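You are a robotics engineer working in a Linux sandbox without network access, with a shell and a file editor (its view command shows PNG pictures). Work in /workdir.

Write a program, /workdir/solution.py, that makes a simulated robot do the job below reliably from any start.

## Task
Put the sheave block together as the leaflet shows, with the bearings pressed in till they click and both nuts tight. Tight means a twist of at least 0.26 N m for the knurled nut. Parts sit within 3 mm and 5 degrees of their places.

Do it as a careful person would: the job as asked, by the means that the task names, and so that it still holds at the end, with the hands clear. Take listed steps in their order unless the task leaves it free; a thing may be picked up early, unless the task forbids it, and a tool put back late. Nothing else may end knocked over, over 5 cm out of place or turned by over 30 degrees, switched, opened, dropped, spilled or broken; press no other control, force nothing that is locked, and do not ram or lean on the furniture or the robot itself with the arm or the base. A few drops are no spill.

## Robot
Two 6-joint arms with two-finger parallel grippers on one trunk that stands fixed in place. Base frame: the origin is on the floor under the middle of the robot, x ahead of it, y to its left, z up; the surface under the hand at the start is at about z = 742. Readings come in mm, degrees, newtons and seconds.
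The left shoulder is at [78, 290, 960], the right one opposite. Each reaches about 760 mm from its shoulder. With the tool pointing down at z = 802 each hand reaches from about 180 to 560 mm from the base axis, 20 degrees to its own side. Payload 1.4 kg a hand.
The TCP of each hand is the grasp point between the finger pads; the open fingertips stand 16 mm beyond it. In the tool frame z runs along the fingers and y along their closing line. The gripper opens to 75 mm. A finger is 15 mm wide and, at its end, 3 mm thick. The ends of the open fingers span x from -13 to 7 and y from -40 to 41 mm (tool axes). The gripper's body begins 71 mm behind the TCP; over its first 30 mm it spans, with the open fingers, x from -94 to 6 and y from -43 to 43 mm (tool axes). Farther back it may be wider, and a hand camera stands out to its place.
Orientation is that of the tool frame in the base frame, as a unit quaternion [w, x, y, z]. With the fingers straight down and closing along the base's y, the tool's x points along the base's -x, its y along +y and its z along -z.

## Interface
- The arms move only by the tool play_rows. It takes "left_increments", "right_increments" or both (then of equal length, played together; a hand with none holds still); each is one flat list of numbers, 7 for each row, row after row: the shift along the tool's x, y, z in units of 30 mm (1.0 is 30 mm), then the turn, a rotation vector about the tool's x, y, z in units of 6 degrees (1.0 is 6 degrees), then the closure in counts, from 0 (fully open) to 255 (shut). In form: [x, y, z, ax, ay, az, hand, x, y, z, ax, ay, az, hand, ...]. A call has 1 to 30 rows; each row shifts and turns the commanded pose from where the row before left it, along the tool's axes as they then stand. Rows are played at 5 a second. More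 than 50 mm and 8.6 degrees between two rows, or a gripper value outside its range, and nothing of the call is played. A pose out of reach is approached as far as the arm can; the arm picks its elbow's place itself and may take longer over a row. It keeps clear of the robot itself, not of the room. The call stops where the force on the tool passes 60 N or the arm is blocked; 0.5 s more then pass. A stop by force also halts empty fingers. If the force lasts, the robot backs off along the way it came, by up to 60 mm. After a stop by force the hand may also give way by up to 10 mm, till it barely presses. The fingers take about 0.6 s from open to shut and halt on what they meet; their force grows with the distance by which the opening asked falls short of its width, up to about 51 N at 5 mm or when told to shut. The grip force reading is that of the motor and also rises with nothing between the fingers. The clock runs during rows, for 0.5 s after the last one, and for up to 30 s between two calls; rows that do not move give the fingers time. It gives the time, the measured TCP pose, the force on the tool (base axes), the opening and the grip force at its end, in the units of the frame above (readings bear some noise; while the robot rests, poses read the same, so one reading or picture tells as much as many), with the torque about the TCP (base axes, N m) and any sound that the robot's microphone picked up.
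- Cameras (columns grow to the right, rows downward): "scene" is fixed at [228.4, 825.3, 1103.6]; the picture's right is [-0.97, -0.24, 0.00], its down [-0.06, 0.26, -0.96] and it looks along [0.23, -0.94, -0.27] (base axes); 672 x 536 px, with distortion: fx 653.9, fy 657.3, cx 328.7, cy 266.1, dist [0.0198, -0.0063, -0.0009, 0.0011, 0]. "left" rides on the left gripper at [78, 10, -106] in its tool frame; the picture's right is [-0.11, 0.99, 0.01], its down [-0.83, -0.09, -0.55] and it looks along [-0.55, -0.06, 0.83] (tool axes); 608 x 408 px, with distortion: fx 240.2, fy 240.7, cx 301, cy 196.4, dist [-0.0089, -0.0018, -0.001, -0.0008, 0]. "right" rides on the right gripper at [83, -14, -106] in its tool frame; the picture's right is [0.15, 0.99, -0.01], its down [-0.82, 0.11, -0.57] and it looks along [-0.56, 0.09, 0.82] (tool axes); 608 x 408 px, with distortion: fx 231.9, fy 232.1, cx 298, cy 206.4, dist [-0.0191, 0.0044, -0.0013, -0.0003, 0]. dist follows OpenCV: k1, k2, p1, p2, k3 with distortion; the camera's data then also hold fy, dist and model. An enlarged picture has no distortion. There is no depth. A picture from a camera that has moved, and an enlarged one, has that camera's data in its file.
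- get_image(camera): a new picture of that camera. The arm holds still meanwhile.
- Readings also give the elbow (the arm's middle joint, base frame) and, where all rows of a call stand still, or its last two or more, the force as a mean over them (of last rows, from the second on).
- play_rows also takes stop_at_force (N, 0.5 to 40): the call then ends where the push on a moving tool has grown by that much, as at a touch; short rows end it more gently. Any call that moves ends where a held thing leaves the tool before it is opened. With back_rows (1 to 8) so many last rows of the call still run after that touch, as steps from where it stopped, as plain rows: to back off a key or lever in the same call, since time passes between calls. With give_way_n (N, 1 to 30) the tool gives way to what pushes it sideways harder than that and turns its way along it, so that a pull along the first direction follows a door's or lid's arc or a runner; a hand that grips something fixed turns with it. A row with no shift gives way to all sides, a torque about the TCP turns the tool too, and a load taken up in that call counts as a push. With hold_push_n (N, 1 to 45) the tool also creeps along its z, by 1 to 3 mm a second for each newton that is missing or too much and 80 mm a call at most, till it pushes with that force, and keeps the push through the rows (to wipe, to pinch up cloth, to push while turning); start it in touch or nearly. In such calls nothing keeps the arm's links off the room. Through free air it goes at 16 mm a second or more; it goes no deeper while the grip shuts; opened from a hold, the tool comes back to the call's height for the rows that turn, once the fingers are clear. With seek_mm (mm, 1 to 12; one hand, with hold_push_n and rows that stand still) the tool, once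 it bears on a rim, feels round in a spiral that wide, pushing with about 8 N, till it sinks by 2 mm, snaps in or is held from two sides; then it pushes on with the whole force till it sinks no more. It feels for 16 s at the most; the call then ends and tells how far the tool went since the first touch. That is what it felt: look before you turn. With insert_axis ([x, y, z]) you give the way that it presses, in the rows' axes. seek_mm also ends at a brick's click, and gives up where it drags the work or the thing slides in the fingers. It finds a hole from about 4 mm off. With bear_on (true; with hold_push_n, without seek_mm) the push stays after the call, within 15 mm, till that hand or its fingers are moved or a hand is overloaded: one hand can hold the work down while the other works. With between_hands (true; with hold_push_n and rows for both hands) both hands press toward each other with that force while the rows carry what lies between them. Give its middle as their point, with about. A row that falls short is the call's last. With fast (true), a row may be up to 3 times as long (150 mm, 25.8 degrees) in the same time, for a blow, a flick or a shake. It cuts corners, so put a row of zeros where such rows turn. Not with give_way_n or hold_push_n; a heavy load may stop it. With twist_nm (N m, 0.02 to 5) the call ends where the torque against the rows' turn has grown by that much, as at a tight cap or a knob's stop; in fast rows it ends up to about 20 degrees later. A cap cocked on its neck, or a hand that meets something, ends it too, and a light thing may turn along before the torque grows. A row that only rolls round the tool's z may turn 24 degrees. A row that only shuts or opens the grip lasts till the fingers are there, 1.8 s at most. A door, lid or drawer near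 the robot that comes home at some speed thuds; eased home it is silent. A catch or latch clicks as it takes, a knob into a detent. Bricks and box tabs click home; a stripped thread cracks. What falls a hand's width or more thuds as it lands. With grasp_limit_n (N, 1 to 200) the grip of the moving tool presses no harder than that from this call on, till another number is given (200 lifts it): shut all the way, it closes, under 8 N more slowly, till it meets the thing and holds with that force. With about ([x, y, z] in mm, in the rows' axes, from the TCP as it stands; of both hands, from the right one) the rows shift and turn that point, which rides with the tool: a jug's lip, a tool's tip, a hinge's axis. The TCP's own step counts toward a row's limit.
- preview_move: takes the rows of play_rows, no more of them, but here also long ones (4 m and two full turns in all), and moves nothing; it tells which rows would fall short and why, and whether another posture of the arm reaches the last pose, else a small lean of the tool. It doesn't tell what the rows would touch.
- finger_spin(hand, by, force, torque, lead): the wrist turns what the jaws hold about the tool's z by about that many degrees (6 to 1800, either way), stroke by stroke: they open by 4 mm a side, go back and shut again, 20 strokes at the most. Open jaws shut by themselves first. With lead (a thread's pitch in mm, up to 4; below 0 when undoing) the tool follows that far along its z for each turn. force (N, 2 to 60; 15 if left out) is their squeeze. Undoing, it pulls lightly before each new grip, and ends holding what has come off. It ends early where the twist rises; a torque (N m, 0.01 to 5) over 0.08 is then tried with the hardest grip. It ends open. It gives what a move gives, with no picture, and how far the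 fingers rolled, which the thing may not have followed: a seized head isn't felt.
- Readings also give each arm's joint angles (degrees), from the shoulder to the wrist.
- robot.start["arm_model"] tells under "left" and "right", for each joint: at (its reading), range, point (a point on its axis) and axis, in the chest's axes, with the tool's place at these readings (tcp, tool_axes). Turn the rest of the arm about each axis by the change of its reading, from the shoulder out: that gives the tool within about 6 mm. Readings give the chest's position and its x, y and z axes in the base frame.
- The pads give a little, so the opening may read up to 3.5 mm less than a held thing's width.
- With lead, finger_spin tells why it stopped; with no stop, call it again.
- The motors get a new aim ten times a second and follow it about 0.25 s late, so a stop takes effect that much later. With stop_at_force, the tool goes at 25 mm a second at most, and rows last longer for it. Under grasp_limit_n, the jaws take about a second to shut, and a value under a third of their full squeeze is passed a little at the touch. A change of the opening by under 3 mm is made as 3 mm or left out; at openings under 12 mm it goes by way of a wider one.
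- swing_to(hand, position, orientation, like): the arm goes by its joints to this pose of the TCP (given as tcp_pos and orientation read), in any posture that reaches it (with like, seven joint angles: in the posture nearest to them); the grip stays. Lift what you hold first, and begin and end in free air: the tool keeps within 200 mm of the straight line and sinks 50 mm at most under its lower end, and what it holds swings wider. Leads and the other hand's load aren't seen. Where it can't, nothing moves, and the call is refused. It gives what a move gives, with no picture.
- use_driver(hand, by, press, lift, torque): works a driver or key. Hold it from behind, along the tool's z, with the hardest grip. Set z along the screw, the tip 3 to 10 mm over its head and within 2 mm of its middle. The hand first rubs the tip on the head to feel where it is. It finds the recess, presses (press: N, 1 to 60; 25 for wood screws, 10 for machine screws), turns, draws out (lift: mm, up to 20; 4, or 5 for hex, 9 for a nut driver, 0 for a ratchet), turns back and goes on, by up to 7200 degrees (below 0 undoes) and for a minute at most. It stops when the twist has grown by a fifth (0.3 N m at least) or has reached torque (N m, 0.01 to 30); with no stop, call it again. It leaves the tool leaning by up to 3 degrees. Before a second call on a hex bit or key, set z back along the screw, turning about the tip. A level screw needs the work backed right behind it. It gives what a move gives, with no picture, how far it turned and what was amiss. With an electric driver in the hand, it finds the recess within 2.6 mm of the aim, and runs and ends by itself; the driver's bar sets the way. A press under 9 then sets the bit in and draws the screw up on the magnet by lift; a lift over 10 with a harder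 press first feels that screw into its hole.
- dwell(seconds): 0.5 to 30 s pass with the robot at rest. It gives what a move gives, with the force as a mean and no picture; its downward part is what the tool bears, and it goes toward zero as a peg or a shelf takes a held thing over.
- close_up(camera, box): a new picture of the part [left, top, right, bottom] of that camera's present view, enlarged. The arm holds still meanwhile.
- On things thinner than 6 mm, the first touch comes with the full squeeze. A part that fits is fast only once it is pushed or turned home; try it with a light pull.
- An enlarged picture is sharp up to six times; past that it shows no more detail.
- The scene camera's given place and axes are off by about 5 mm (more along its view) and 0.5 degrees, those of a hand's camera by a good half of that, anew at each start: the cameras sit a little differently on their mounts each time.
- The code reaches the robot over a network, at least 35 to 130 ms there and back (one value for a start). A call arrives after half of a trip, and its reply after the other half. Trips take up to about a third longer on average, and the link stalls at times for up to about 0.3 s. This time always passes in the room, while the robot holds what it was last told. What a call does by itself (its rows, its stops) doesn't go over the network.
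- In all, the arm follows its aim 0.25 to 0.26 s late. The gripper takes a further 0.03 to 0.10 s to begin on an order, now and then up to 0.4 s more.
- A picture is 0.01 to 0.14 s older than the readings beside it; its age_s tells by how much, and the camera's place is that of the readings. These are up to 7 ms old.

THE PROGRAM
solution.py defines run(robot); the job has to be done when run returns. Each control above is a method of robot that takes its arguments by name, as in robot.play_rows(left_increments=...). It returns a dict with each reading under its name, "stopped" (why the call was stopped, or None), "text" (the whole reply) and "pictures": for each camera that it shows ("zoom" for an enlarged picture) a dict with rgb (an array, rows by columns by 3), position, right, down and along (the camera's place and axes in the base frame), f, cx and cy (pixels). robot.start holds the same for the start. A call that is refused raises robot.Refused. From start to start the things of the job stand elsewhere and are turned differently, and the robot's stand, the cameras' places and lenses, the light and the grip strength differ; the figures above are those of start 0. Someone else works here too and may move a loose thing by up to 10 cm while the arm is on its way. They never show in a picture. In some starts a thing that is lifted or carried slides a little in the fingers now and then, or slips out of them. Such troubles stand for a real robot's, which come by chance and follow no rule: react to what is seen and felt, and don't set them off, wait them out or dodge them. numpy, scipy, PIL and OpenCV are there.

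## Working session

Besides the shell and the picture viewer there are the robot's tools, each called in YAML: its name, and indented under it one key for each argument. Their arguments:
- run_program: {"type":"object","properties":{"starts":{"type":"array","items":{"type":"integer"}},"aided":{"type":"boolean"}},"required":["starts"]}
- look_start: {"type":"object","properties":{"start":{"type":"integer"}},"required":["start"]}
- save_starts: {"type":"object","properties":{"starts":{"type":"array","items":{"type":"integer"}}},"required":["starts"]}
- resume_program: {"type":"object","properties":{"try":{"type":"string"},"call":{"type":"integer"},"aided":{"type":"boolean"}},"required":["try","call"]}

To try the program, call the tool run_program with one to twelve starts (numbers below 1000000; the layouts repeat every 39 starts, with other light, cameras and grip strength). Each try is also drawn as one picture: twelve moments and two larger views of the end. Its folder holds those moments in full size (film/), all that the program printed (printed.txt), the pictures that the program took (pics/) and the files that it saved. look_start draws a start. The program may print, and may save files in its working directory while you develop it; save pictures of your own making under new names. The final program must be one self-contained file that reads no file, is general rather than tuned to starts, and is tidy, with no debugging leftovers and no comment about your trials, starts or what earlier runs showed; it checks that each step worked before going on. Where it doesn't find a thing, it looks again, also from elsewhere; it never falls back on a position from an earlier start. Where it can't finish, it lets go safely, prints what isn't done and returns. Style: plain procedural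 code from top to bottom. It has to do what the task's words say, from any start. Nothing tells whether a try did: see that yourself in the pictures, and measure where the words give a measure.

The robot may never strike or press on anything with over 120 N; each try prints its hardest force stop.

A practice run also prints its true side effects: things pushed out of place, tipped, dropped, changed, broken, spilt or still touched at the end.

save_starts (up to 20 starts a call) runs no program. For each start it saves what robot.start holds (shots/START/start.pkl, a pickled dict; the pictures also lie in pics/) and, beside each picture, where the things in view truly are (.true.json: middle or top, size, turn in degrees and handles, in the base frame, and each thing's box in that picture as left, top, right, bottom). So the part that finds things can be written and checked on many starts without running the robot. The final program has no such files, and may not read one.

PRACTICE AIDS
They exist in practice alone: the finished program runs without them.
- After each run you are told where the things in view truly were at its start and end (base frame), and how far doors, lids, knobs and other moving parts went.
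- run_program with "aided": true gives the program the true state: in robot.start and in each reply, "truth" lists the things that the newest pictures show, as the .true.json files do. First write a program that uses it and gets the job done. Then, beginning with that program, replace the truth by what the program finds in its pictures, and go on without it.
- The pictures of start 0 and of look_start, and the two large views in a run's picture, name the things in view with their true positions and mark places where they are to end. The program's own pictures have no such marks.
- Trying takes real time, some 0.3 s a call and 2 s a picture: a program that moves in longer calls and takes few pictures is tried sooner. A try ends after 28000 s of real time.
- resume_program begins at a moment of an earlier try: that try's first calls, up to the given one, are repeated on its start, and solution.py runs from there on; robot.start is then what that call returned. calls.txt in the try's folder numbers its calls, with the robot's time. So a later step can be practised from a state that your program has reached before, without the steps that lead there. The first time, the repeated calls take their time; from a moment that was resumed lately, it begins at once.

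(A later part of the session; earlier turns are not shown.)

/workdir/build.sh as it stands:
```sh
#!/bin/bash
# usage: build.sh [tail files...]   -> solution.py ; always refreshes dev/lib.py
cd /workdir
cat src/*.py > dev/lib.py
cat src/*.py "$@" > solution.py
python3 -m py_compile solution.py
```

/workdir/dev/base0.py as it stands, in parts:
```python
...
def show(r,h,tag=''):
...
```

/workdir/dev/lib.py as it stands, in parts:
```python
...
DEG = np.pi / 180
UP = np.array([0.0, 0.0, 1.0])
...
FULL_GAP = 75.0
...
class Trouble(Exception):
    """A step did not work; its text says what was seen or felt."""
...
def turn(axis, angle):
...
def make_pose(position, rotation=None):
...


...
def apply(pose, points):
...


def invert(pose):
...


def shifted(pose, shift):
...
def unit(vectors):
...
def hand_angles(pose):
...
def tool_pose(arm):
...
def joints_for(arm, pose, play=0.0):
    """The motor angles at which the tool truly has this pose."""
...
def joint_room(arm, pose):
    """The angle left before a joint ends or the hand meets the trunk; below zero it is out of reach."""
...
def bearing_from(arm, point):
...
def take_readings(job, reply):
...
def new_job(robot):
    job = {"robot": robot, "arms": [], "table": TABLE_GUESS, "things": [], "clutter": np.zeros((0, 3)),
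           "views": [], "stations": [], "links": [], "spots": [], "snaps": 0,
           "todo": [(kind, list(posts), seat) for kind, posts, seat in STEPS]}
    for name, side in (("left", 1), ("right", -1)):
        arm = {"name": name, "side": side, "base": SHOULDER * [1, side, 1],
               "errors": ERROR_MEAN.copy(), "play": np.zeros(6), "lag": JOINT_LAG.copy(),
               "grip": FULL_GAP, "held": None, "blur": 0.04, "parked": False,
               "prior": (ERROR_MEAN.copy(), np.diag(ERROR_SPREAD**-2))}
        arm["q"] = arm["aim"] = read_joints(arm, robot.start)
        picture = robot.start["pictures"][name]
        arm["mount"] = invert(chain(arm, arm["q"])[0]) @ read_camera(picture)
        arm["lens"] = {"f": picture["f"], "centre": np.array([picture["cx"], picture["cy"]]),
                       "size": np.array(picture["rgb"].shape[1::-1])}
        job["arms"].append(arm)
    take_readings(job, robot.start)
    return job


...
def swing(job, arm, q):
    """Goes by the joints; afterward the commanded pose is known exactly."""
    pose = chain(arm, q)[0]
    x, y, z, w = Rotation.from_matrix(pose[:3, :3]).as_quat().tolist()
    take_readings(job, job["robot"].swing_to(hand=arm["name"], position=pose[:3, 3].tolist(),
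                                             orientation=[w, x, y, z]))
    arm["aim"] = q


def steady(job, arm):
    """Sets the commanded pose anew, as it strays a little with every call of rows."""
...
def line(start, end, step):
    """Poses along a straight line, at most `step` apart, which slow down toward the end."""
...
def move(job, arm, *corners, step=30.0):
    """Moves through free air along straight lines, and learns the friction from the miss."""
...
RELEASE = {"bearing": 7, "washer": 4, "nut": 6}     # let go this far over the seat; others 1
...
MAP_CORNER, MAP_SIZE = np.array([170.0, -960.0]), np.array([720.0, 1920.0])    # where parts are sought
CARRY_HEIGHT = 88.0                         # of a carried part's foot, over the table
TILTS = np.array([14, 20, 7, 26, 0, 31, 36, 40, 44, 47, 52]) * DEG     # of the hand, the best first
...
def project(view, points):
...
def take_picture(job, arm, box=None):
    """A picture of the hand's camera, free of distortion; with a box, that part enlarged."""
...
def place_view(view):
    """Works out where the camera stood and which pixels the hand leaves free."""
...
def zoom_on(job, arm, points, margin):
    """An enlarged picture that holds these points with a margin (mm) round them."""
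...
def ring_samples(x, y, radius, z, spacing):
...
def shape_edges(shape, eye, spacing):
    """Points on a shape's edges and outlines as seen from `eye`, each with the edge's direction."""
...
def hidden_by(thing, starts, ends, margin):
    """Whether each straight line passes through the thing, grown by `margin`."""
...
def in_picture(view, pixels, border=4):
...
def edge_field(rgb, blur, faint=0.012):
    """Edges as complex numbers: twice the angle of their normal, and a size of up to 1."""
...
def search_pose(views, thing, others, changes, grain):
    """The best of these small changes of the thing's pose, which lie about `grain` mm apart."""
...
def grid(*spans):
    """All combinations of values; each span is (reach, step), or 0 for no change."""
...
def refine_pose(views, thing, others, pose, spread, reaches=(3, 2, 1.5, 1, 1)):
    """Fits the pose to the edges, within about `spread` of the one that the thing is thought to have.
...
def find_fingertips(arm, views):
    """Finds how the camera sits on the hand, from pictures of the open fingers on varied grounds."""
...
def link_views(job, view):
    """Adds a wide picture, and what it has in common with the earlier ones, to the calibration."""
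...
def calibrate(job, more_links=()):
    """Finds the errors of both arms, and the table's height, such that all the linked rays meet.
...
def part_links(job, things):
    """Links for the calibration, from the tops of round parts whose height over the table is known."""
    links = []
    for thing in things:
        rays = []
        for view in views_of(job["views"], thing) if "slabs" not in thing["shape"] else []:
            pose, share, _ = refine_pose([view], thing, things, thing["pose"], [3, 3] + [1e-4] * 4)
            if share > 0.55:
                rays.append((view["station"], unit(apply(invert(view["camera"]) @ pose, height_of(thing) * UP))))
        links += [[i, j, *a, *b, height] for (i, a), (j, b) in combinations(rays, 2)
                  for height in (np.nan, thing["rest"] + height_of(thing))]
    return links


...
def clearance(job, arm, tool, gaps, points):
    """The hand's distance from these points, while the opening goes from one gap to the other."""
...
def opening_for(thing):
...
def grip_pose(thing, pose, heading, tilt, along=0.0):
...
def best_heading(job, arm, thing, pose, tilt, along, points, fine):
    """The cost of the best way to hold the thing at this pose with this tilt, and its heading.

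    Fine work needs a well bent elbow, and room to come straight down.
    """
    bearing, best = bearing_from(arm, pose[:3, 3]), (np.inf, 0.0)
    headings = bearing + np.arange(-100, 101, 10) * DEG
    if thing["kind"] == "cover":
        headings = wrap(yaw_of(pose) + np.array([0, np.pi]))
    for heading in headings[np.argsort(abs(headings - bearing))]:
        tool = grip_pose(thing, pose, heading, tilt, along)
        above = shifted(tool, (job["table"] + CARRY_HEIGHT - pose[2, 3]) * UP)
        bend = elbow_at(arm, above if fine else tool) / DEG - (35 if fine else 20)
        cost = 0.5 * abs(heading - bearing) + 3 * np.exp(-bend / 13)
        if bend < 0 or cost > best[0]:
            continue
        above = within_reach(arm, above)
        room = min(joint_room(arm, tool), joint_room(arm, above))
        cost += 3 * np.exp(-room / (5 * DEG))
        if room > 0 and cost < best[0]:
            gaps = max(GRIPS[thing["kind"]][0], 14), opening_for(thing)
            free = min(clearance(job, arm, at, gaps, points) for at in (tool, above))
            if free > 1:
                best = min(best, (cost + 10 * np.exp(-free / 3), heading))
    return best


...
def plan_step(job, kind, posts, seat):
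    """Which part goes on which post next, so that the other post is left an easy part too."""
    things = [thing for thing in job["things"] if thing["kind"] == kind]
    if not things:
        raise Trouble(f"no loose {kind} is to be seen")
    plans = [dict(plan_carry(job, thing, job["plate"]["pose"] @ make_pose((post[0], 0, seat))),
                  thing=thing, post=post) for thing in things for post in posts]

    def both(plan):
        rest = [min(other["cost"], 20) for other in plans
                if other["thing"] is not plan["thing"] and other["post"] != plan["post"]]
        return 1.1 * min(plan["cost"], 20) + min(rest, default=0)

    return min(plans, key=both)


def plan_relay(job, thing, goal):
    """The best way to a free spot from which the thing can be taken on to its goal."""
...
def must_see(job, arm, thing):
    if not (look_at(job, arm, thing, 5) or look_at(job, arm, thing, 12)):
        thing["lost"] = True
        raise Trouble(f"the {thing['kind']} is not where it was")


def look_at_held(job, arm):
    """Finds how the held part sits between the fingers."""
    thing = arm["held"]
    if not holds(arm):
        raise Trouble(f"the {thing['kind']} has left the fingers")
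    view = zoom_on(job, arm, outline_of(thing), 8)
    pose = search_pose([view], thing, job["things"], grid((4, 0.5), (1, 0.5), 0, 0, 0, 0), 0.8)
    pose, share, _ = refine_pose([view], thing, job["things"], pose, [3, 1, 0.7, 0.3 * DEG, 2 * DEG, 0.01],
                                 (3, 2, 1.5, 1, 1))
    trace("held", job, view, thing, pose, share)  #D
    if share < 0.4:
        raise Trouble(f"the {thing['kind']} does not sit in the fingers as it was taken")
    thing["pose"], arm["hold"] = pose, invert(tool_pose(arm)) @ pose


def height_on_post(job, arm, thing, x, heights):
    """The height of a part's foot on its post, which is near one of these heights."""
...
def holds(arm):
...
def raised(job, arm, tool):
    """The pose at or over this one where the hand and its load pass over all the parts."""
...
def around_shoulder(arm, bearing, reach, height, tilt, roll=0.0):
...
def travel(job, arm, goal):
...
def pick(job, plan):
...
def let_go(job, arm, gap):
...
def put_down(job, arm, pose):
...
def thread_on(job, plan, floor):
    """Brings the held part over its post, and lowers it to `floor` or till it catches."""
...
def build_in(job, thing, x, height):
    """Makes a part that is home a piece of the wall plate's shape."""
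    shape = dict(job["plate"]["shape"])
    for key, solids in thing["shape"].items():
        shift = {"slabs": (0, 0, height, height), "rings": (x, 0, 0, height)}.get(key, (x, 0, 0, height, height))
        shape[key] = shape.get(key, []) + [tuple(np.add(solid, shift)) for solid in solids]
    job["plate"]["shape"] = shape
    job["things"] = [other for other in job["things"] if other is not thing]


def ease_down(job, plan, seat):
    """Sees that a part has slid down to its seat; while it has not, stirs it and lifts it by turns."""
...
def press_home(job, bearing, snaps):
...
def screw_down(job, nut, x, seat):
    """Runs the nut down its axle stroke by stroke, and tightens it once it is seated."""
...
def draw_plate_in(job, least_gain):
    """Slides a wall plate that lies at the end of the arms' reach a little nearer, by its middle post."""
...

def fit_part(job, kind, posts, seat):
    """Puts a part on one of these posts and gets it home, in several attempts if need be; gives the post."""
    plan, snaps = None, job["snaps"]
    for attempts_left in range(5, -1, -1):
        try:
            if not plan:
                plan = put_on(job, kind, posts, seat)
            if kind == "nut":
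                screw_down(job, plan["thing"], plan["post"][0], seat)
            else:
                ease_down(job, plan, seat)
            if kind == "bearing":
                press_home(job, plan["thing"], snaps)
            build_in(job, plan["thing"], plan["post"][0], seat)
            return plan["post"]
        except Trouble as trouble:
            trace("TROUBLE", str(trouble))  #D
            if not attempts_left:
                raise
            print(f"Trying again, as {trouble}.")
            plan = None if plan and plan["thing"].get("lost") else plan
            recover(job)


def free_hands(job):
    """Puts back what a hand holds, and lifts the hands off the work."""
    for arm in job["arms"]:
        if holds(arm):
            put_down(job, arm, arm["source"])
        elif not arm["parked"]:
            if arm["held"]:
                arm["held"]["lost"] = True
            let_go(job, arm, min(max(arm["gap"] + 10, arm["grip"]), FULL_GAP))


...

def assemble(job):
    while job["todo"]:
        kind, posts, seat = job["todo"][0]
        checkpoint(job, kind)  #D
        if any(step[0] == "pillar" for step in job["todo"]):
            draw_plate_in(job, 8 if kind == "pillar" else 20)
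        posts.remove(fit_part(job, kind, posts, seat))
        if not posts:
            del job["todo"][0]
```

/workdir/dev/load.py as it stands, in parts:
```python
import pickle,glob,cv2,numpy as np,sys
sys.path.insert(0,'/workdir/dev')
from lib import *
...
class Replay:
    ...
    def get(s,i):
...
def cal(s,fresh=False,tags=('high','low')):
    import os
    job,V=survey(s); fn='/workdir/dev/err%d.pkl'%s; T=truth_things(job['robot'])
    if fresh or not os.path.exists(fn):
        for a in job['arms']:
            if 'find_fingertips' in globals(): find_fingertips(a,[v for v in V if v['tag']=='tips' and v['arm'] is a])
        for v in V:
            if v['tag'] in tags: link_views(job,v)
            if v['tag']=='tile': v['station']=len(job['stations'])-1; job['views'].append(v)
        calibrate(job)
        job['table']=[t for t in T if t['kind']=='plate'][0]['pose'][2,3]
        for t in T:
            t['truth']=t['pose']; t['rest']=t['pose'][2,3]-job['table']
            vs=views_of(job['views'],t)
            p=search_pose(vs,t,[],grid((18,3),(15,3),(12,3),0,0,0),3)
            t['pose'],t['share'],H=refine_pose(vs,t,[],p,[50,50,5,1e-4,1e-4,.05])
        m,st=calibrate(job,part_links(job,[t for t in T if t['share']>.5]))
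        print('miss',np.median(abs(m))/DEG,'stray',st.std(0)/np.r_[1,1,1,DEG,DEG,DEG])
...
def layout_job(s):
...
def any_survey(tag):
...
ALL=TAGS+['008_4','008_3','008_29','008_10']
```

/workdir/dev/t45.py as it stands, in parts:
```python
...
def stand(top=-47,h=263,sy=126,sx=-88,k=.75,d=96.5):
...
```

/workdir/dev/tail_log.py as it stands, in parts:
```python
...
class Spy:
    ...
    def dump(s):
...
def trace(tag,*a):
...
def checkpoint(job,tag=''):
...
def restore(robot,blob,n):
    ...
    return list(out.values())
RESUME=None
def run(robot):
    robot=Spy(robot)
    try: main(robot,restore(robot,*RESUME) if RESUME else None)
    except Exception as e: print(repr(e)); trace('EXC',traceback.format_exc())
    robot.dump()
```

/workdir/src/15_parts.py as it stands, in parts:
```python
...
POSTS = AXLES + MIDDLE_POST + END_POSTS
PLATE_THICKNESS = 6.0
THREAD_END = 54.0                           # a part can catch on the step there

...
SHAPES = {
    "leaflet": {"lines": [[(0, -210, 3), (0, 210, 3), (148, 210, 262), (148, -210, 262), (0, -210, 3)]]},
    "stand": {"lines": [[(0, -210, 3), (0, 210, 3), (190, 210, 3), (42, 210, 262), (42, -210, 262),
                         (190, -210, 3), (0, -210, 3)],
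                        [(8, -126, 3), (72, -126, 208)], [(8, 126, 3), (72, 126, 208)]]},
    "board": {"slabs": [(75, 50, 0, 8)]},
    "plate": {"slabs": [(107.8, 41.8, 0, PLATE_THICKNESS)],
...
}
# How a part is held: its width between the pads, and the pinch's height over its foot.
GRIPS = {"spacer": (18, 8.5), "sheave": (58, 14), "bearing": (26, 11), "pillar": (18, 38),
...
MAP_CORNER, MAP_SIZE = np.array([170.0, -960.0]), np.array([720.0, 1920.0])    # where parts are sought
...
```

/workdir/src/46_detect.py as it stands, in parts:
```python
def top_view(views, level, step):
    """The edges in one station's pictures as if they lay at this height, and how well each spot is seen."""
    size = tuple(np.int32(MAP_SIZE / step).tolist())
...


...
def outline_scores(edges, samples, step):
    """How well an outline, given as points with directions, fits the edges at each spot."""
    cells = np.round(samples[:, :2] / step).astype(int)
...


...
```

```bash
cd /workdir && cat > src/45_find.py <<'E'
# ---------------------------------------------------------------- finding the parts
def height_of(thing):
    return max(solid[-1] for key in ("drums", "slabs", "rings") for solid in thing["shape"].get(key, []))


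def outline_of(thing):
    return apply(thing["pose"], shape_edges(thing["shape"], (0, 999, 0), 4)[:, :3])


def views_of(views, thing):
    """The pictures that show the thing best, one from each station, the nearest first."""
    place, best = thing["pose"][:3, 3], {}

    def off_centre(view):
        return np.linalg.norm(2 * project(view, place) - view["free"].shape[::-1])

    def distance(view):
        return np.linalg.norm(view["camera"][:3, 3] - place)

    for view in sorted(views, key=off_centre):
        if distance(view) < 750 and in_picture(view, project(view, place), 15):
            best.setdefault(view["station"], view)
    return sorted(best.values(), key=distance)


def part_links(job):
    """Links for the calibration, from the tops of round parts whose height over the table is known."""
    links = []
    for thing in job["things"]:
        rays = []
        for view in views_of(job["views"], thing) if "slabs" not in thing["shape"] else []:
            pose, share, _ = refine_pose([view], thing, job["things"], thing["pose"], [3, 3] + [1e-4] * 4)
            if share > 0.55:
                rays.append((view["station"], unit(apply(invert(view["camera"]) @ pose, height_of(thing) * UP))))
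        links += [[i, j, *a, *b, height] for (i, a), (j, b) in combinations(rays, 2)
                  for height in (np.nan, thing["rest"] + height_of(thing))]
    return links


def top_view(views, level, step):
    """The edges in one station's pictures as if they lay at this height, and how well each spot is seen."""
    size = tuple(np.int32(MAP_SIZE / step).tolist())
    field, seen = np.zeros(size[::-1], np.complex64), np.zeros(size[::-1], np.float32)
    rows, columns = np.ogrid[:size[1], :size[0]]
    for view in views:
        lens = np.array([[view["f"], 0, view["centre"][0]], [0, view["f"], view["centre"][1]], [0, 0, 1]])
        plane = np.array([[step, 0, MAP_CORNER[0]], [0, step, MAP_CORNER[1]], [0, 0, level], [0, 0, 1]])
        warp = lens @ invert(view["camera"])[:3] @ plane
        rgb, free = (cv2.warpPerspective(image, warp, size, flags=cv2.INTER_LINEAR | cv2.WARP_INVERSE_MAP)
                     for image in (view["rgb"], view["free"]))
        ahead = warp[2, 0] * columns + warp[2, 1] * rows + warp[2, 2] > 0
        free = cv2.erode(free, np.ones((7, 7), np.uint8)) * ahead
        x, y, width, height = cv2.boundingRect(free)
        box = np.s_[y:y + height, x:x + width]
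        if width:
            field[box] += edge_field(rgb[box], 0.9) * free[box]
            seen[box] += free[box]
    eye = (views[0]["camera"][:3, 3] - (*MAP_CORNER, level)) / step
    weight = (seen > 0) * eye[2] ** 2 / (eye[2] ** 2 + (columns - eye[0]) ** 2 + (rows - eye[1]) ** 2)
    field *= weight / np.maximum(seen, 1)
    return {"image": np.dstack([field.real, field.imag, weight]).astype(np.float32), "eye": eye,
            "level": level, "step": step}


def top_views(job, views, step):
    return [top_view([view for view in views if view["station"] == station], job["table"] + 12, step)
            for station in {view["station"] for view in views}]


def edges_at(maps, level):
    """The edges on which the stations' top views agree at this height, as two planes."""
    total = 0
    for top in maps:
        scale = 1 - (level - top["level"]) / top["step"] / top["eye"][2]
        warp = np.c_[scale * np.eye(2), (1 - scale) * top["eye"][:2]]
        total = total + cv2.warpAffine(top["image"], warp, top["image"].shape[1::-1])
    return [total[..., k] / (total[..., 2] + 0.3) for k in (0, 1)]


def outline_scores(edges, samples, step):
    """How well an outline, given as points with directions, fits the edges at each spot."""
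    cells = np.round(samples[:, :2] / step).astype(int)
    half = abs(cells).max(axis=0)
    kernel = np.zeros(2 * half[::-1] + 1, np.complex64)
    np.add.at(kernel, tuple((cells + half).T[::-1]), -(unit(samples[:, 3:5]) @ (1, 1j)) ** 2 / len(samples))
    return sum(cv2.filter2D(plane, -1, part.copy()) for plane, part in zip(edges, (kernel.real, kernel.imag)))


def guess_places(maps, kind, feet, count):
    """The likeliest poses of a thing of this kind that stands at one of these heights."""
    shape, step = SHAPES[kind], maps[0]["step"]
    samples = shape_edges(shape, (0, 999, 0), 0.5)
    level = CLEAREST_LEVEL.get(kind, samples[:, 2].max())
    samples = samples[(abs(samples[:, 2] - level) < 2.1) & (samples[:, 5] == 0)]
    yaws = np.arange(-40, 41) if "lines" in shape else np.arange(0, 180, 2.5 if "slabs" in shape else 180)
    options, best, chosen = [], -1.0, 0
    for foot in feet:
        edges = edges_at(maps, foot + np.median(samples[:, 2]))
        for yaw in yaws * DEG:
            scores = outline_scores(edges, samples @ np.kron(np.eye(2), turn("z", -yaw)), step)
            best, chosen = np.maximum(best, scores), np.where(scores > best, np.int16(len(options)), chosen)
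            options.append(make_pose(foot * UP, turn("z", yaw)))
    rows, columns = np.nonzero((best == cv2.dilate(best, np.ones((15, 15), np.uint8))) & (best > 0.05))
    places = np.c_[MAP_CORNER + step * np.c_[columns, rows], 0 * rows]
    return [{"kind": kind, "shape": shape, "pose": shifted(options[chosen[rows[k], columns[k]]], places[k])}
            for k in np.argsort(-best[rows, columns])[:count]]


def find_stands(job):
    """Points all over the tall cardboard stands, which the hands have to keep clear of."""
    views, stands, points = job["stations"], [], [np.zeros((0, 3))]
    maps = top_views(job, views, 4.0)
    for kind, count, enough in (("stand", 12, 0.54), ("leaflet", 24, 0.62)):
        guesses = guess_places(maps, kind, [job["table"]], count)
        for guess in guesses:
            guess["pose"] = search_pose(views, guess, [], grid((8, 4), (200, 5), 0, 0, 0, (0.02, 0.02)), 5)
            guess["pose"], guess["share"], _ = refine_pose(views, guess, [], guess["pose"], [50, 50, 3, 1e-4, 1e-4, 1])
        for guess in sorted(guesses, key=lambda g: -g["share"]):
            apart = [np.linalg.norm((guess["pose"] - stand["pose"])[:2, 3]) for stand in stands]
            if guess["share"] > enough and min(apart, default=999) > 300:
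                stands.append(guess)
                trace(kind, guess["pose"][:3, 3], guess["share"])  #D
                edges = shape_edges(guess["shape"], UP, 12)[:, :3]
                points += [apply(guess["pose"], edges * (1, share, 1)) for share in np.linspace(0, 1, 15)]
    return np.unique(np.round(np.vstack(points) / 6), axis=0) * 6


def looks_right(views, thing):
    """Whether the thing's top, beside its first hole, is about as bright as that of its kind."""
    x, y, radius, z = thing["shape"].get("rings", [(0, 0, 8, 8)])[0]
    points, values = apply(thing["pose"], ring_samples(x, y, 1.6 * radius, z, 2)[:, :3]), [0]
    for view in views:
        pixels = project(view, points)
        values += list(view["rgb"][tuple(np.int32(pixels[in_picture(view, pixels)] + 0.5).T[::-1])].max(axis=1))
    thing["value"] = np.median(values)  #D
    return np.median(values) < 170 if thing["kind"] in ("plate", "roller", "nut") else np.median(values) > 60


def stands_over(thing, place, margin):
    return hidden_by(thing, [place + 200 * UP], [place - 200 * UP], margin)[0]


def find_kind(job, maps, kind, count, found, doubt):
    """Adds up to `count` things of a kind to those found; the table's height is known within `doubt`."""
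    rests = np.array(RESTS.get(kind, (0, BOARD_THICKNESS)))
    feet = job["table"] + np.add.outer(rests, grid((doubt, 3 * maps[0]["step"]))).ravel()
    boards, guesses = [thing for thing in found if thing["kind"] == "board"], []
    for guess in guess_places(maps, kind, feet, 8 + 2 * count):
        place, views = guess["pose"][:3, 3], views_of(job["views"], guess)[:5]
        possible = rests
        if boards and "slabs" not in guess["shape"]:
            possible = rests[(rests > 0) == stands_over(boards[0], place, 0)]
        guess["rest"] = possible[np.argmin(abs(place[2] - job["table"] - possible))]
        start, guess["pose"] = guess["pose"], shifted(guess["pose"], (job["table"] + guess["rest"] - place[2]) * UP)
        guess["pose"], guess["share"], _ = refine_pose(views, guess, found, start, [5, 5, doubt / 2, 1e-4, 1e-4, 0.05],
                                                       (5, 3, 2, 1.5, 1, 1))
        off_level = abs(guess["pose"][2, 3] - job["table"] - guess["rest"])
        if len(views) > 1 and guess["share"] > 0.45 and off_level < doubt + 2 and looks_right(views, guess):
            guesses.append(guess)
    for guess in sorted(guesses, key=lambda g: -g["share"]):
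        others = [thing for thing in found if thing["kind"] != "board" or kind == "board"]
        if count and not any(stands_over(other, guess["pose"][:3, 3], 3) for other in others):
            found.append(guess)
            count -= 1
        elif not any(stands_over(other, guess["pose"][:3, 3], 3) for other in others):  #D
            job.setdefault("spare", []).append(guess)  #D


def wanted(job):
    """How many loose things there should be of each kind, in the order in which they are told apart."""
    counts = dict.fromkeys(("plate", "board", "cover", "sheave", "pillar", "roller", "nut", "bearing", "washer",
                            "spacer"), 0)
    counts.update(plate=1, board=1)
    for kind, posts, _ in job["todo"]:
        counts[kind] += len(posts)
    return counts


def find_things(job, doubt):
    """All the loose things that the enlarged pictures from the lookouts show."""
    coarse, fine, found = top_views(job, job["views"], 2.0), top_views(job, job["views"], 1.0), []
    for kind, count in wanted(job).items():
        if count:
            find_kind(job, coarse if "slabs" in SHAPES[kind] else fine, kind, count, found, doubt)
        if found and doubt > 4:
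            job["table"], doubt = found[0]["pose"][2, 3], 4
    return found


E
rm src/46_detect.py
python3 - <<'E'
p='/workdir/src/15_parts.py'; s=open(p).read()
s=s.replace('PLATE_THICKNESS = 6.0\n','PLATE_THICKNESS, BOARD_THICKNESS = 6.0, 8.0\n').replace('(75, 50, 0, 8)','(75, 50, 0, BOARD_THICKNESS)')
s=s.replace('''# How a part is held''','''CLEAREST_LEVEL = {"leaflet": 3, "stand": 3, "plate": 4.5, "bearing": 14}    # seen from above; others: the top
# Heights over the table at which a thing may stand; others stand on the table or the peg board.
RESTS = {"plate": (0,), "board": (0,), "cover": (0, 12), "washer": (0, BOARD_THICKNESS, 16)}
# How a part is held''')
open(p,'w').write(s)
E
./build.sh; cat > dev/t47.py <<'E'
from load import *
import time,lib
from multiprocessing import Pool
def one(tag):
    job=any_survey(tag); t0=time.time(); T=job['truth']; job['table']=742.; st=[]; lib.trace=lambda *a: st.append('%s%.2f'%(a[0][0],a[2]))
    F=find_things(job,20); t1=time.time(); n=len(find_stands(job)); s=''
    def f(g):
        d=min((np.linalg.norm((g['pose']-t['pose'])[:2,3]),t['kind']) for t in T)
        return g['kind'][:2]+'%d'%(100*g['share'])+('' if d[0]<20 and d[1]==g['kind'] or g['kind']=='board' else '?')
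    miss={k:c-sum(g['kind']==k for g in F) for k,c in wanted(job).items()}
    return tag+' '+' '.join(map(f,F))+' | '+' '.join(map(f,job.get('spare',[])))+' | '+str([k for k in miss if miss[k]])+' '.join(st)+' %d %.0f %.0f'%(n,t1-t0,time.time()-t1),[(g['kind'],g['value']) for g in F]
cv2.setNumThreads(1); V=[]
for l,v in Pool(2).imap(one,sys.argv[1:] or ALL): print(l,flush=True); V+=v
print({k:(min(v for kk,v in V if kk==k),max(v for kk,v in V if kk==k)) for k in dict(V)})
E
OMP_NUM_THREADS=1 python3 dev/t47.py | sed 's/np.float64//g'
```

```text
015_0 pl76 bo79 co78 sh77 pi74 ro87 ro79 nu81 nu76? be83 be76 wa70 wa70 sp80 sp80 sp77 sp77 | bo49 | ['sheave']s0.75 s0.75 l0.89 4344 33 14
015_1 pl70 bo82 co73 sh82 sh80 pi57 ro86 ro81 nu88 nu77? be75 be75 wa66 wa65 sp82 sp77 sp72 sp70 |  | []s0.75 s0.74 l0.90 4334 33 13
015_20 pl58 bo86 co80 sh67 sh57 pi58 ro85 ro71 nu89 nu67 be72 be59 wa58 wa58 sp75 sp58 sp58 |  | ['spacer']s0.68 s0.66 l0.80 4355 32 16
022_42 pl72 bo83 co81 sh81 sh71 pi69 ro81 ro69 nu84 nu80? be85 be74 wa72 wa69 sp78 sp78 sp75 sp74 |  | []s0.75 s0.74 l0.85 4351 33 15
022_44 pl73 bo81 co79 sh78 sh73 pi80 ro82 ro78 nu88 nu84 be76 be76 wa69 wa68 sp82 sp81 sp78 sp76 |  | []s0.78 s0.74 l0.84 4339 33 15
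022_45 pl74 bo88 co80 sh78 sh74 ro82 ro79 nu82 nu82? be81 be73 wa73 wa72 sp77 sp77 sp75 sp75 | bo56 | ['pillar']s0.65 l0.88 2591 33 15
022_51 pl72 bo88 co82 sh80 sh75 pi79 ro90 ro82 nu80? nu78 be86 be68 wa68 wa66 sp78 sp76 sp74 sp73 |  | []s0.78 s0.68 l0.85 4363 32 14
022_57 pl73 bo82 co82 sh78 sh72 pi75 ro78 ro70 nu78? nu78 be72 be70 wa70 wa69 sp78 sp72 sp71 sp69 | bo53 nu49? | []s0.74 s0.71 l0.83 4335 32 15
022_68 pl70 bo78 co80 sh76 sh74 pi67 ro75 ro69 nu78 nu76? be70 wa67 wa64 sp73 sp73 sp72 sp68 | bo48 co46? | ['bearing']s0.73 s0.69 l0.86 4329 31 14
022_74 pl73 bo86 co80 sh78 sh73 pi73 ro86 ro82 nu75 nu73 be75 be66 wa68 wa68 sp72 sp70 sp70 sp69 | nu45? | []s0.74 s0.74 l0.89 4347 31 14
022_77 pl70 bo82 co82 sh79 sh76 pi73 ro85 ro75 nu85 nu83 be68 be63 wa65 wa65 sp77 sp77 sp75 sp74 | bo48 | []s0.72 s0.69 l0.87 4355 32 15
008_4 pl65 bo89 co79 sh78 ro80 ro76 be86 be83 wa71 wa69 sp78 sp76 sp73 sp72 |  | ['sheave', 'pillar', 'nut']s0.72 s0.65 l0.84 4331 30 14
008_3 pl54 bo65 co60 sh68 sh61 pi45 ro62 ro60 nu61 nu60 be64 be59 wa62 wa61 sp70 sp58 sp58 sp53 |  | []s0.75 s0.72 l0.81 4360 31 16
008_29 pl63 bo83 co74 sh74 sh66 pi70 ro91 ro74 nu77 nu72? be73 be63 wa64 wa60 sp77 sp73 sp71 sp69 | bo50 bo47 bo46 bo45 | []s0.74 s0.73 l0.88 4327 31 14
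008_10 pl71 bo93 co85 sh77 sh76 pi61 ro80 ro72 nu81 nu79 be77 be69 wa68 wa68 sp71 sp70 sp70 sp57 | bo45 nu45? | []s0.79 s0.78 l0.90 4320 35 18
{'plate': ((31.0), (77.0)), 'board': ((153.0), (249.0)), 'cover': ((188.0), (254.0)), 'sheave': ((139.0), (254.0)), 'pillar': ((146.5), (238.0)), 'roller': ((20.0), (129.0)), 'nut': ((18.0), (78.0)), 'bearing': ((109.0), (250.0)), 'washer': ((111.0), (180.0)), 'spacer': ((76.0), (255.0))}
```

```bash
cd /workdir && cat > src/70_survey.py <<'E'
# ---------------------------------------------------------------- looking round
def lookout_pose(arm, bearing, reach, height, tilt, roll):
    return around_shoulder(arm, arm["side"] * bearing * DEG, reach, height, tilt * DEG, arm["side"] * roll * DEG)


def go_if_free(job, arm, pose):
    """Takes the hand to a pose from which to look, unless the way there is narrow."""
    way = route(job, arm, raised(job, arm, tool_pose(arm)), pose)
    if joint_room(arm, pose) < 0 or way_margin(job, arm, way) < 20:
        return False
    travel(job, arm, pose)
    return True


def take_tiles(job, arm):
    """Enlarged pictures of all the table that the camera shows from the newest station."""
    for left, top in product((0, 0.3125, 0.625), (0, 0.27)):
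        box = np.array([left, top, left + 0.375, top + 0.375]) * np.tile(arm["lens"]["size"], 2)
        job["views"].append(dict(take_picture(job, arm, box), station=len(job["stations"]) - 1))


def missing(job, enough):
    return [kind for kind, count in wanted(job).items()
            if sum(thing["kind"] == kind and thing["share"] > enough for thing in job["things"]) < count]


def look_round(job, rounds, doubt):
    """Finds the loose things, going on to the next round of lookouts while any is missing or unclear."""
    for lookouts in rounds:
        aside = np.array([6, 12, 0, 0, 10]) * np.sin(len(job["stations"]))     # never quite the same place
        for arm, lookout in product(job["arms"], lookouts):
            arm["grip"] = FULL_GAP
            if go_if_free(job, arm, lookout_pose(arm, *lookout + aside)):
                link_views(job, take_picture(job, arm))
                take_tiles(job, arm)
        job["things"] = find_things(job, doubt)
        trace("found", *[f"{t['kind'][:2]}{100 * t['share']:.0f}" for t in job["things"]], missing(job, 0.55))  #D
        if not missing(job, 0.55):
            break
    if "plate" in missing(job, 0):
        raise Trouble("the wall plate is not to be seen")


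def look_from_low(job, place):
    """Adds pictures in the postures of the work itself to the calibration."""
    for arm in job["arms"]:
        far, bearing = np.linalg.norm((place - arm["base"])[:2]), bearing_from(arm, place)
        for reach, tilt, roll in ((min(far - 70, 500), 15, 0), (min(far - 30, 490), 10, 70),
                                  (min(far - 30, 490), 10, -70), (min(far, 570), 32, 0), (330, 15, 0)):
            pose = around_shoulder(arm, bearing, reach, job["table"] + 125, tilt * DEG, roll * DEG)
            if far < 720 and go_if_free(job, arm, pose):
                link_views(job, take_picture(job, arm))


def survey(job):
    """Calibrates the arms and finds the stands and the parts."""
    for arm in job["arms"]:
        swing(job, arm, joints_for(arm, lookout_pose(arm, *FIRST_LOOKOUTS[-2])))
    for arm in job["arms"]:
        tips = []
        for lookout in FIRST_LOOKOUTS:
            move(job, arm, lookout_pose(arm, *lookout), step=40)
            link_views(job, take_picture(job, arm))
            tips.append(zoom_on(job, arm, apply(tool_pose(arm), [[6, -45, 5], [6, 45, 5]]), 8))
            if lookout in HIGH_LOOKOUTS:
                take_tiles(job, arm)
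        arm["parked"] = True
        find_fingertips(arm, tips)
    calibrate(job)
    job["clutter"] = find_stands(job)
    look_round(job, ([], LOW_LOOKOUTS), 20)
    look_from_low(job, job["things"][0]["pose"][:3, 3])
    calibrate(job, part_links(job))
    job["clutter"] = find_stands(job)
    look_round(job, ([], LOW_LOOKOUTS), 1)
    job["plate"] = job["things"][0]
    job["plate home"] = job["plate"]["pose"][:3, 3]


def survey_again(job):
    """Finds all the loose things anew; what has been put on the wall plate goes where that goes."""
    plate, job["views"] = job["plate"], []
    look_round(job, (HIGH_LOOKOUTS, LOW_LOOKOUTS), 1)
    pose = job["things"][0]["pose"]
    if pose[:3, 0] @ plate["pose"][:3, 0] < 0:
        pose = pose @ make_pose(0, turn("z", np.pi))
    if job["placed"]:
        job["placed"]["pose"] = pose @ invert(plate["pose"]) @ job["placed"]["pose"]
        job["things"].append(job["placed"])
    plate["pose"], job["things"][0], job["stale"] = pose, plate, False


E
python3 - <<'E'
def sub(p,*pairs):
    p='/workdir/src/'+p; s=open(p).read()
    for a,b in zip(pairs[::2],pairs[1::2]):
        assert s.count(a)==1,(p,a,s.count(a)); s=s.replace(a,b)
    open(p,'w').write(s)
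open('/workdir/dev/ed.py','w').write('''def sub(p,*pairs):
    p='/workdir/src/'+p; s=open(p).read()
    for a,b in zip(pairs[::2],pairs[1::2]):
        assert s.count(a)==1,(p,a,s.count(a)); s=s.replace(a,b)
    open(p,'w').write(s)
def func(p,name,text):
    import re
    p='/workdir/src/'+p; s=open(p).read()
    m=re.search(r'^def '+name+r'\\(.*?\\n\\n\\n',s,re.S|re.M); assert m,name
    open(p,'w').write(s[:m.start()]+(text.strip('\\n')+'\\n\\n\\n' if text else '')+s[m.end():])
''')
import sys; sys.path.insert(0,'/workdir/dev'); from ed import *
sub('15_parts.py','CARRY_HEIGHT =','''# Lookouts: bearing outward from the shoulder, reach, height, tilt and roll, in degrees and mm.
# The first ones pass over the stands, whose places are not known by then.
PARKED = (50, 250, 1055, 20, 0)
HIGH_LOOKOUTS = [(-50, 330, 1050, 19, 35), (-15, 290, 1047, 17, 10), (30, 310, 1047, 18, -15)]
LOW_LOOKOUTS = [(50, 430, 930, 8, 0), (40, 290, 950, 0, -30), (0, 230, 960, 0, 0), (0, 390, 930, 5, 0),
                (-33, 460, 930, 8, 25), (-55, 290, 950, 0, 45)]
FIRST_LOOKOUTS = [HIGH_LOOKOUTS[0], (-45, 400, 1050, 30, -20), (-25, 250, 1047, 25, -45), HIGH_LOOKOUTS[1],
                  (0, 350, 1050, 30, 50), HIGH_LOOKOUTS[2], (10, 230, 1055, 20, 0), PARKED]
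ATTEMPTS = 8                                # for each part
CARRY_HEIGHT =''')
sub('10_core.py','''"spots": [], "snaps": 0,
''','''"spots": [], "snaps": 0, "placed": None, "stale": False,
''','''    take_readings(job, job["robot"].swing_to(hand=arm["name"], position=pose[:3, 3].tolist(),
                                             orientation=[w, x, y, z]))
''','''    try:
        reply = job["robot"].swing_to(hand=arm["name"], position=pose[:3, 3].tolist(), orientation=[w, x, y, z])
    except job["robot"].Refused as refusal:
        raise Trouble(f"the {arm['name']} arm refused a move: {refusal}") from None
    take_readings(job, reply)
''')
func('60_hands.py','route','''
def way_margin(job, arm, corners):
    """How far the hand stays from the stands on this way; 20 at the most where a joint is at its end."""
    poses = [pose for ends in zip(corners, corners[1:]) for pose in line(*ends, 30)]
    return min(min(clearance(job, arm, pose, (0, FULL_GAP), job["clutter"]), 20 + 5 * joint_room(arm, pose) / DEG)
               for pose in poses)


def route(job, arm, start, end):
    """The corners of a way between two raised poses: straight, or else round by the arm's middle reach."""
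    enough = min(25, way_margin(job, arm, [start, start]) - 1, way_margin(job, arm, [end, end]) - 1)
    if way_margin(job, arm, [start, end]) > enough:
        return [start, end]
    bearing = np.mean([bearing_from(arm, pose[:3, 3]) for pose in (start, end)])
    height, tilt = max(start[2, 3], end[2, 3]), max(hand_angles(pose)[1] for pose in (start, end))
    ways = [[start, around_shoulder(arm, bearing, reach, height, tilt), end] for reach in (400, 350, 300, 250)]
    return max([[start, end]] + ways, key=lambda corners: min(way_margin(job, arm, corners), enough))
''')
func('60_hands.py','park','''
def lookout_pose(arm, bearing, reach, height, tilt, roll):
    return around_shoulder(arm, arm["side"] * bearing * DEG, reach, height, tilt * DEG, arm["side"] * roll * DEG)


def park(job, arm):
    if not arm["parked"]:
        start = raised(job, arm, tool_pose(arm))
        drawn_in = around_shoulder(arm, bearing_from(arm, start[:3, 3]), 270, 1035, 20 * DEG)
        move(job, arm, *route(job, arm, start, drawn_in), lookout_pose(arm, *PARKED), step=40)
        arm["parked"] = True
''')
func('70_survey.py','lookout_pose','')
sub('55_look.py','''        thing["lost"] = True
        raise Trouble(f"the {thing['kind']} is not where''','''        job["stale"] = True
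        raise Trouble(f"the {thing['kind']} is not where''','''        thing["lost"] = True
        raise Trouble(f"the {thing['kind']} is not on''','''        job["stale"], job["placed"] = True, None
        raise Trouble(f"the {thing['kind']} is not on''')
sub('60_hands.py','''    if not holds(arm):
        raise Trouble(f"the fingers closed''','''    if not holds(arm):
        arm["held"], thing["failed"] = None, thing.get("failed", []) + [plan["take"]]
        raise Trouble(f"the fingers closed''')
sub('50_plan.py','''        if bend < 0 or''','''        cost += sum(3 * np.exp(-abs(heading - failed) / (25 * DEG)) for failed in thing.get("failed", []))
        if bend < 0 or''','''    if not things:
''','''    if not things:
        job["stale"] = True
''')
func('80_steps.py','put_on','''
def choose_part(job, kind, posts, release):
    """A plan to put a part of this kind on one of these posts; an awkward part is first brought nearer."""
    plan = plan_step(job, kind, posts, release)
    if plan["cost"] > 8 and kind != "cover":
        relay = plan_relay(job, plan["thing"], job["plate"]["pose"] @ make_pose((plan["post"][0], 0, release)))
        if relay["cost"] + 3 < plan["cost"]:
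            trace("relay", relay["arm"]["name"], relay["cost"], plan["cost"], relay["spot"][:3, 3])  #D
            pick(job, relay)
            put_down(job, relay["arm"], make_pose(relay["spot"][:3, 3], turn("z", relay["put"])))
            plan = plan_step(job, kind, posts, release)
    if plan["cost"] == np.inf:
        job["stale"] = True
        raise Trouble(f"no hand can take the {kind} to its post")
    trace("plan", plan["arm"]["name"], plan["cost"], np.array([plan["tilt"], plan["take"], plan["put"]]) / DEG, plan["along"])  #D
    return plan
''')
func('80_steps.py','fit_part','')
func('80_steps.py','free_hands','''
def free_hands(job):
    """Puts back what a hand holds, and lifts the hands off the work."""
    for arm in job["arms"]:
        if holds(arm):
            put_down(job, arm, arm["source"])
        elif not arm["parked"]:
            job["stale"] |= arm["held"] is not None
            let_go(job, arm, min(max(arm["gap"] + 10, arm["grip"]), FULL_GAP))
''')
func('80_steps.py','recover','''
def recover(job, plan, seat):
    """Gets the hands free, and finds out where things are if one was not where it should be."""
    free_hands(job)
    if job["stale"]:
        survey_again(job)
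        if plan and not job["placed"] and plan["thing"]["kind"] in missing(job, 0.55):
            thing, (x, _, top) = plan["thing"], plan["post"]    # it may be on its post after all
            thing["pose"] = job["plate"]["pose"] @ make_pose((x, 0, seat))
            grip = grip_pose(thing, thing["pose"], plan["put"], plan["tilt"])
            travel(job, plan["arm"], raised(job, plan["arm"], grip))
            height_on_post(job, plan["arm"], thing, x, np.arange(seat, top + 4, 7))
            job["things"].append(thing)
            job["placed"] = thing


def fit_part(job, kind, posts, seat):
    """Puts a part on one of these posts and gets it home, in several attempts if need be; gives the post."""
    plan, snaps, release = None, job["snaps"], seat + RELEASE.get(kind, 1)
    for attempt in range(ATTEMPTS):
        try:
            if attempt:
                recover(job, plan, seat)
            if not job["placed"]:
                if any(step[0] == "pillar" for step in job["todo"]):
                    draw_plate_in(job, 8 if kind == "pillar" else 20)
                plan = choose_part(job, kind, posts, release)
                pick(job, plan)
                thread_on(job, plan, release)
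                job["placed"] = plan["thing"]
                let_go(job, plan["arm"], opening_for(plan["thing"]))
            if kind == "nut":
                screw_down(job, plan["thing"], plan["post"][0], seat)
            else:
                ease_down(job, plan, seat)
            if kind == "bearing":
                press_home(job, plan["thing"], snaps)
            build_in(job, plan["thing"], plan["post"][0], seat)
            return plan["post"]
        except Trouble as trouble:
            trace("TROUBLE", str(trouble))  #D
            print(f"Attempt {attempt + 1} at a {kind} failed: {trouble}.")
    raise Trouble(f"a {kind} could not be fitted in {ATTEMPTS} attempts")
''')
s=open('/workdir/src/80_steps.py').read()
s=s[:s.index('def assemble')]+'''def assemble(job):
    while job["todo"]:
        kind, posts, seat = job["todo"][0]
        checkpoint(job, kind)  #D
        posts.remove(fit_part(job, kind, posts, seat))
        if not posts:
            del job["todo"][0]


def withdraw(job):
    for _ in range(3):
        try:
            free_hands(job)
            for arm in job["arms"]:
                park(job, arm)
            return
        except Trouble as trouble:
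            print(f"While the hands were drawn back, {trouble}.")


def run(robot):
    job = new_job(robot)
    try:
        survey(job)
        assemble(job)
        print("The sheave block is together: both bearings clicked and both nuts are tight.")
    except (Trouble, robot.Refused) as trouble:
        left = ", ".join(f"{len(posts)} x {kind}" for kind, posts, _ in job["todo"])
        print(f"Not finished, as {trouble}. Still to be fitted: {left}.")
    withdraw(job)
'''
open('/workdir/src/80_steps.py','w').write(s)
sub('60_hands.py','''    job["plate"]["shape"] = shape
''','''    job["plate"]["shape"], job["placed"] = shape, None
''')
sub('45_find.py','''        counts[kind] += len(posts)
''','''        counts[kind] += len(posts)
    if job["placed"]:
        counts[job["placed"]["kind"]] -= 1
''','''        start, guess["pose"] = guess["pose"], shifted(guess["pose"], (job["table"] + guess["rest"] - place[2]) * UP)
        guess["pose"], guess["share"], _ = refine_pose(views, guess, found, start, [5, 5, doubt / 2, 1e-4, 1e-4, 0.05],
                                                       (5, 3, 2, 1.5, 1, 1))
''','''        if kind == "plate" and "plate" in job:
            flipped = guess["pose"][:3, 0] @ job["plate"]["pose"][:3, 0] < 0
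            guess.update(shape=job["plate"]["shape"], pose=guess["pose"] @ make_pose(0, turn("z", np.pi * flipped)))
        level = dict(guess, pose=shifted(guess["pose"], (job["table"] + guess["rest"] - place[2]) * UP))
        guess["pose"], guess["share"], _ = refine_pose(views, level, found, guess["pose"],
                                                       [5, 5, doubt / 2, 1e-4, 1e-4, 0.05], (5, 3, 2, 1.5, 1, 1))
''')
func('70_survey.py','survey_again','''
def survey_again(job):
    """Finds all the loose things anew; what has been put on the wall plate goes where that goes."""
    before, job["views"] = job["plate"]["pose"], []
    look_round(job, (HIGH_LOOKOUTS, LOW_LOOKOUTS), 1)
    if job["placed"]:
        job["placed"]["pose"] = job["plate"]["pose"] @ invert(before) @ job["placed"]["pose"]
        job["things"].append(job["placed"])
    job["stale"] = False
''')
sub('70_survey.py','''is not to be seen")
''','''is not to be seen")
    job["plate"] = job["things"][0]
''','''look_from_low(job, job["things"][0]["pose"]''','''look_from_low(job, job["plate"]["pose"]''','''1)
    job["plate"] = job["things"][0]
''','''1)
''')
s=open('/workdir/dev/tail_log.py').read()
s=s[:s.index('RESUME=None')]+'''RESUME=None
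_run=run
def main(robot,job):
    if job is None: return _run(robot)
    for k,v in (('placed',None),('stale',False)): job.setdefault(k,v)
    for a in job['arms']: steady(job,a)
    try: assemble(job)
    except Trouble as t: print('gave up',t)
    withdraw(job)
def run(robot):
    robot=Spy(robot)
    try: main(robot,restore(robot,*RESUME) if RESUME else None)
    except Exception as e: print(repr(e)); trace('EXC',traceback.format_exc())
    robot.dump()
'''
open('/workdir/dev/tail_log.py','w').write(s)
E
grep -n '"lost"' src/*.py; ./build.sh dev/tail_log.py; python3 -m pyflakes dev/lib.py 2>&1 | grep -v "trace\|checkpoint" | head
```

```text
python3.13: No module named pyflakes
```

```bash
cd /workdir && python3 - <<'E'
import sys; sys.path.insert(0,'/workdir/dev'); from ed import *
sub('60_hands.py','20 + 5 * joint_room','35 + 5 * joint_room','on this way; 20 at the most where a joint is at its end.','on this way; a joint past its end counts as near.')
sub('70_survey.py','if joint_room(arm, pose) < 0 or way_margin','if way_margin','''job["views"] = job["plate"]["pose"], []
''','''job["views"] = job["plate"]["pose"], []
    for arm in job["arms"]:
        park(job, arm)
''')
E
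./build.sh dev/tail_log.py; cat > dev/t48.py <<'E'
from load import *
job=layout_job(0); arm=job['arms'][0]
for L in FIRST_LOOKOUTS+LOW_LOOKOUTS: print(L,round(joint_room(arm,lookout_pose(arm,*L))/DEG,1),end='; ')
import collections; C=collections.Counter(); bad=[]
for s in range(39):
    job=layout_job(s); V=[]
    for a in job['arms']:
        a['blur']=.004
        for k,L in enumerate(HIGH_LOOKOUTS+LOW_LOOKOUTS):
            f=np.ones((408,608),np.uint8); f[263:]=0
            v=dict(a['lens'],arm=a,q=joints_for(a,lookout_pose(a,*L)),play=0,gap=75,filled=f,hi=k<3); place_view(v); V.append(v)
    for t in job['things']:
        p=t['pose'][:3,3]; ok=[v for v in V if in_picture(v,project(v,p),8) and np.linalg.norm(v['camera'][:3,3]-p)<750]
        C[min(sum(v['hi'] for v in ok),3),min(len(ok),5)]+=1
        if len(ok)<4: bad.append((s,t['kind'],p[:2],len(ok)))
print(sorted(C.items()),bad)
E
python3 dev/t48.py
```

```text
(-50, 330, 1050, 19, 35) 3.3; (-45, 400, 1050, 30, -20) 17.7; (-25, 250, 1047, 25, -45) 4.8; (-15, 290, 1047, 17, 10) 5.9; (0, 350, 1050, 30, 50) 7.1; (30, 310, 1047, 18, -15) 6.6; (10, 230, 1055, 20, 0) -14.2; (50, 250, 1055, 20, 0) -4.9; (50, 430, 930, 8, 0) 9.7; (40, 290, 950, 0, -30) 10.5; (0, 230, 960, 0, 0) 3.1; (0, 390, 930, 5, 0) 11.6; (-33, 460, 930, 8, 25) 1.0; (-55, 290, 950, 0, 45) 10.8; [((1, 3), 2), ((1, 4), 3), ((1, 5), 36), ((2, 5), 45), ((3, 5), 538)] [(4, 'sheave', array([ 426., -824.]), 3), (4, 'nut', array([ 335., -767.]), 3)]
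```

```bash
cd /workdir && python3 - <<'E'
import sys; sys.path.insert(0,'/workdir/dev'); from ed import *
sub('15_parts.py','PARKED = (50, 250,','PARKED = (50, 272,','(10, 230, 1055','(10, 240, 1055','(-33, 460, 930, 8, 25)','(-33, 450, 930, 10, 25)','(0, 230, 960, 0, 0)','(0, 240, 960, 0, 0)')
sub('60_hands.py','270, 1035, 20 * DEG','275, 1035, 18 * DEG')
E
./build.sh dev/tail_log.py; python3 dev/t48.py | cut -c1-330
```

```text
(-50, 330, 1050, 19, 35) 3.3; (-45, 400, 1050, 30, -20) 17.7; (-25, 250, 1047, 25, -45) 4.8; (-15, 290, 1047, 17, 10) 5.9; (0, 350, 1050, 30, 50) 7.1; (30, 310, 1047, 18, -15) 6.6; (10, 240, 1055, 20, 0) -9.2; (50, 272, 1055, 20, 0) 6.1; (50, 430, 930, 8, 0) 9.7; (40, 290, 950, 0, -30) 10.5; (0, 240, 960, 0, 0) 8.1; (0, 390, 930
```

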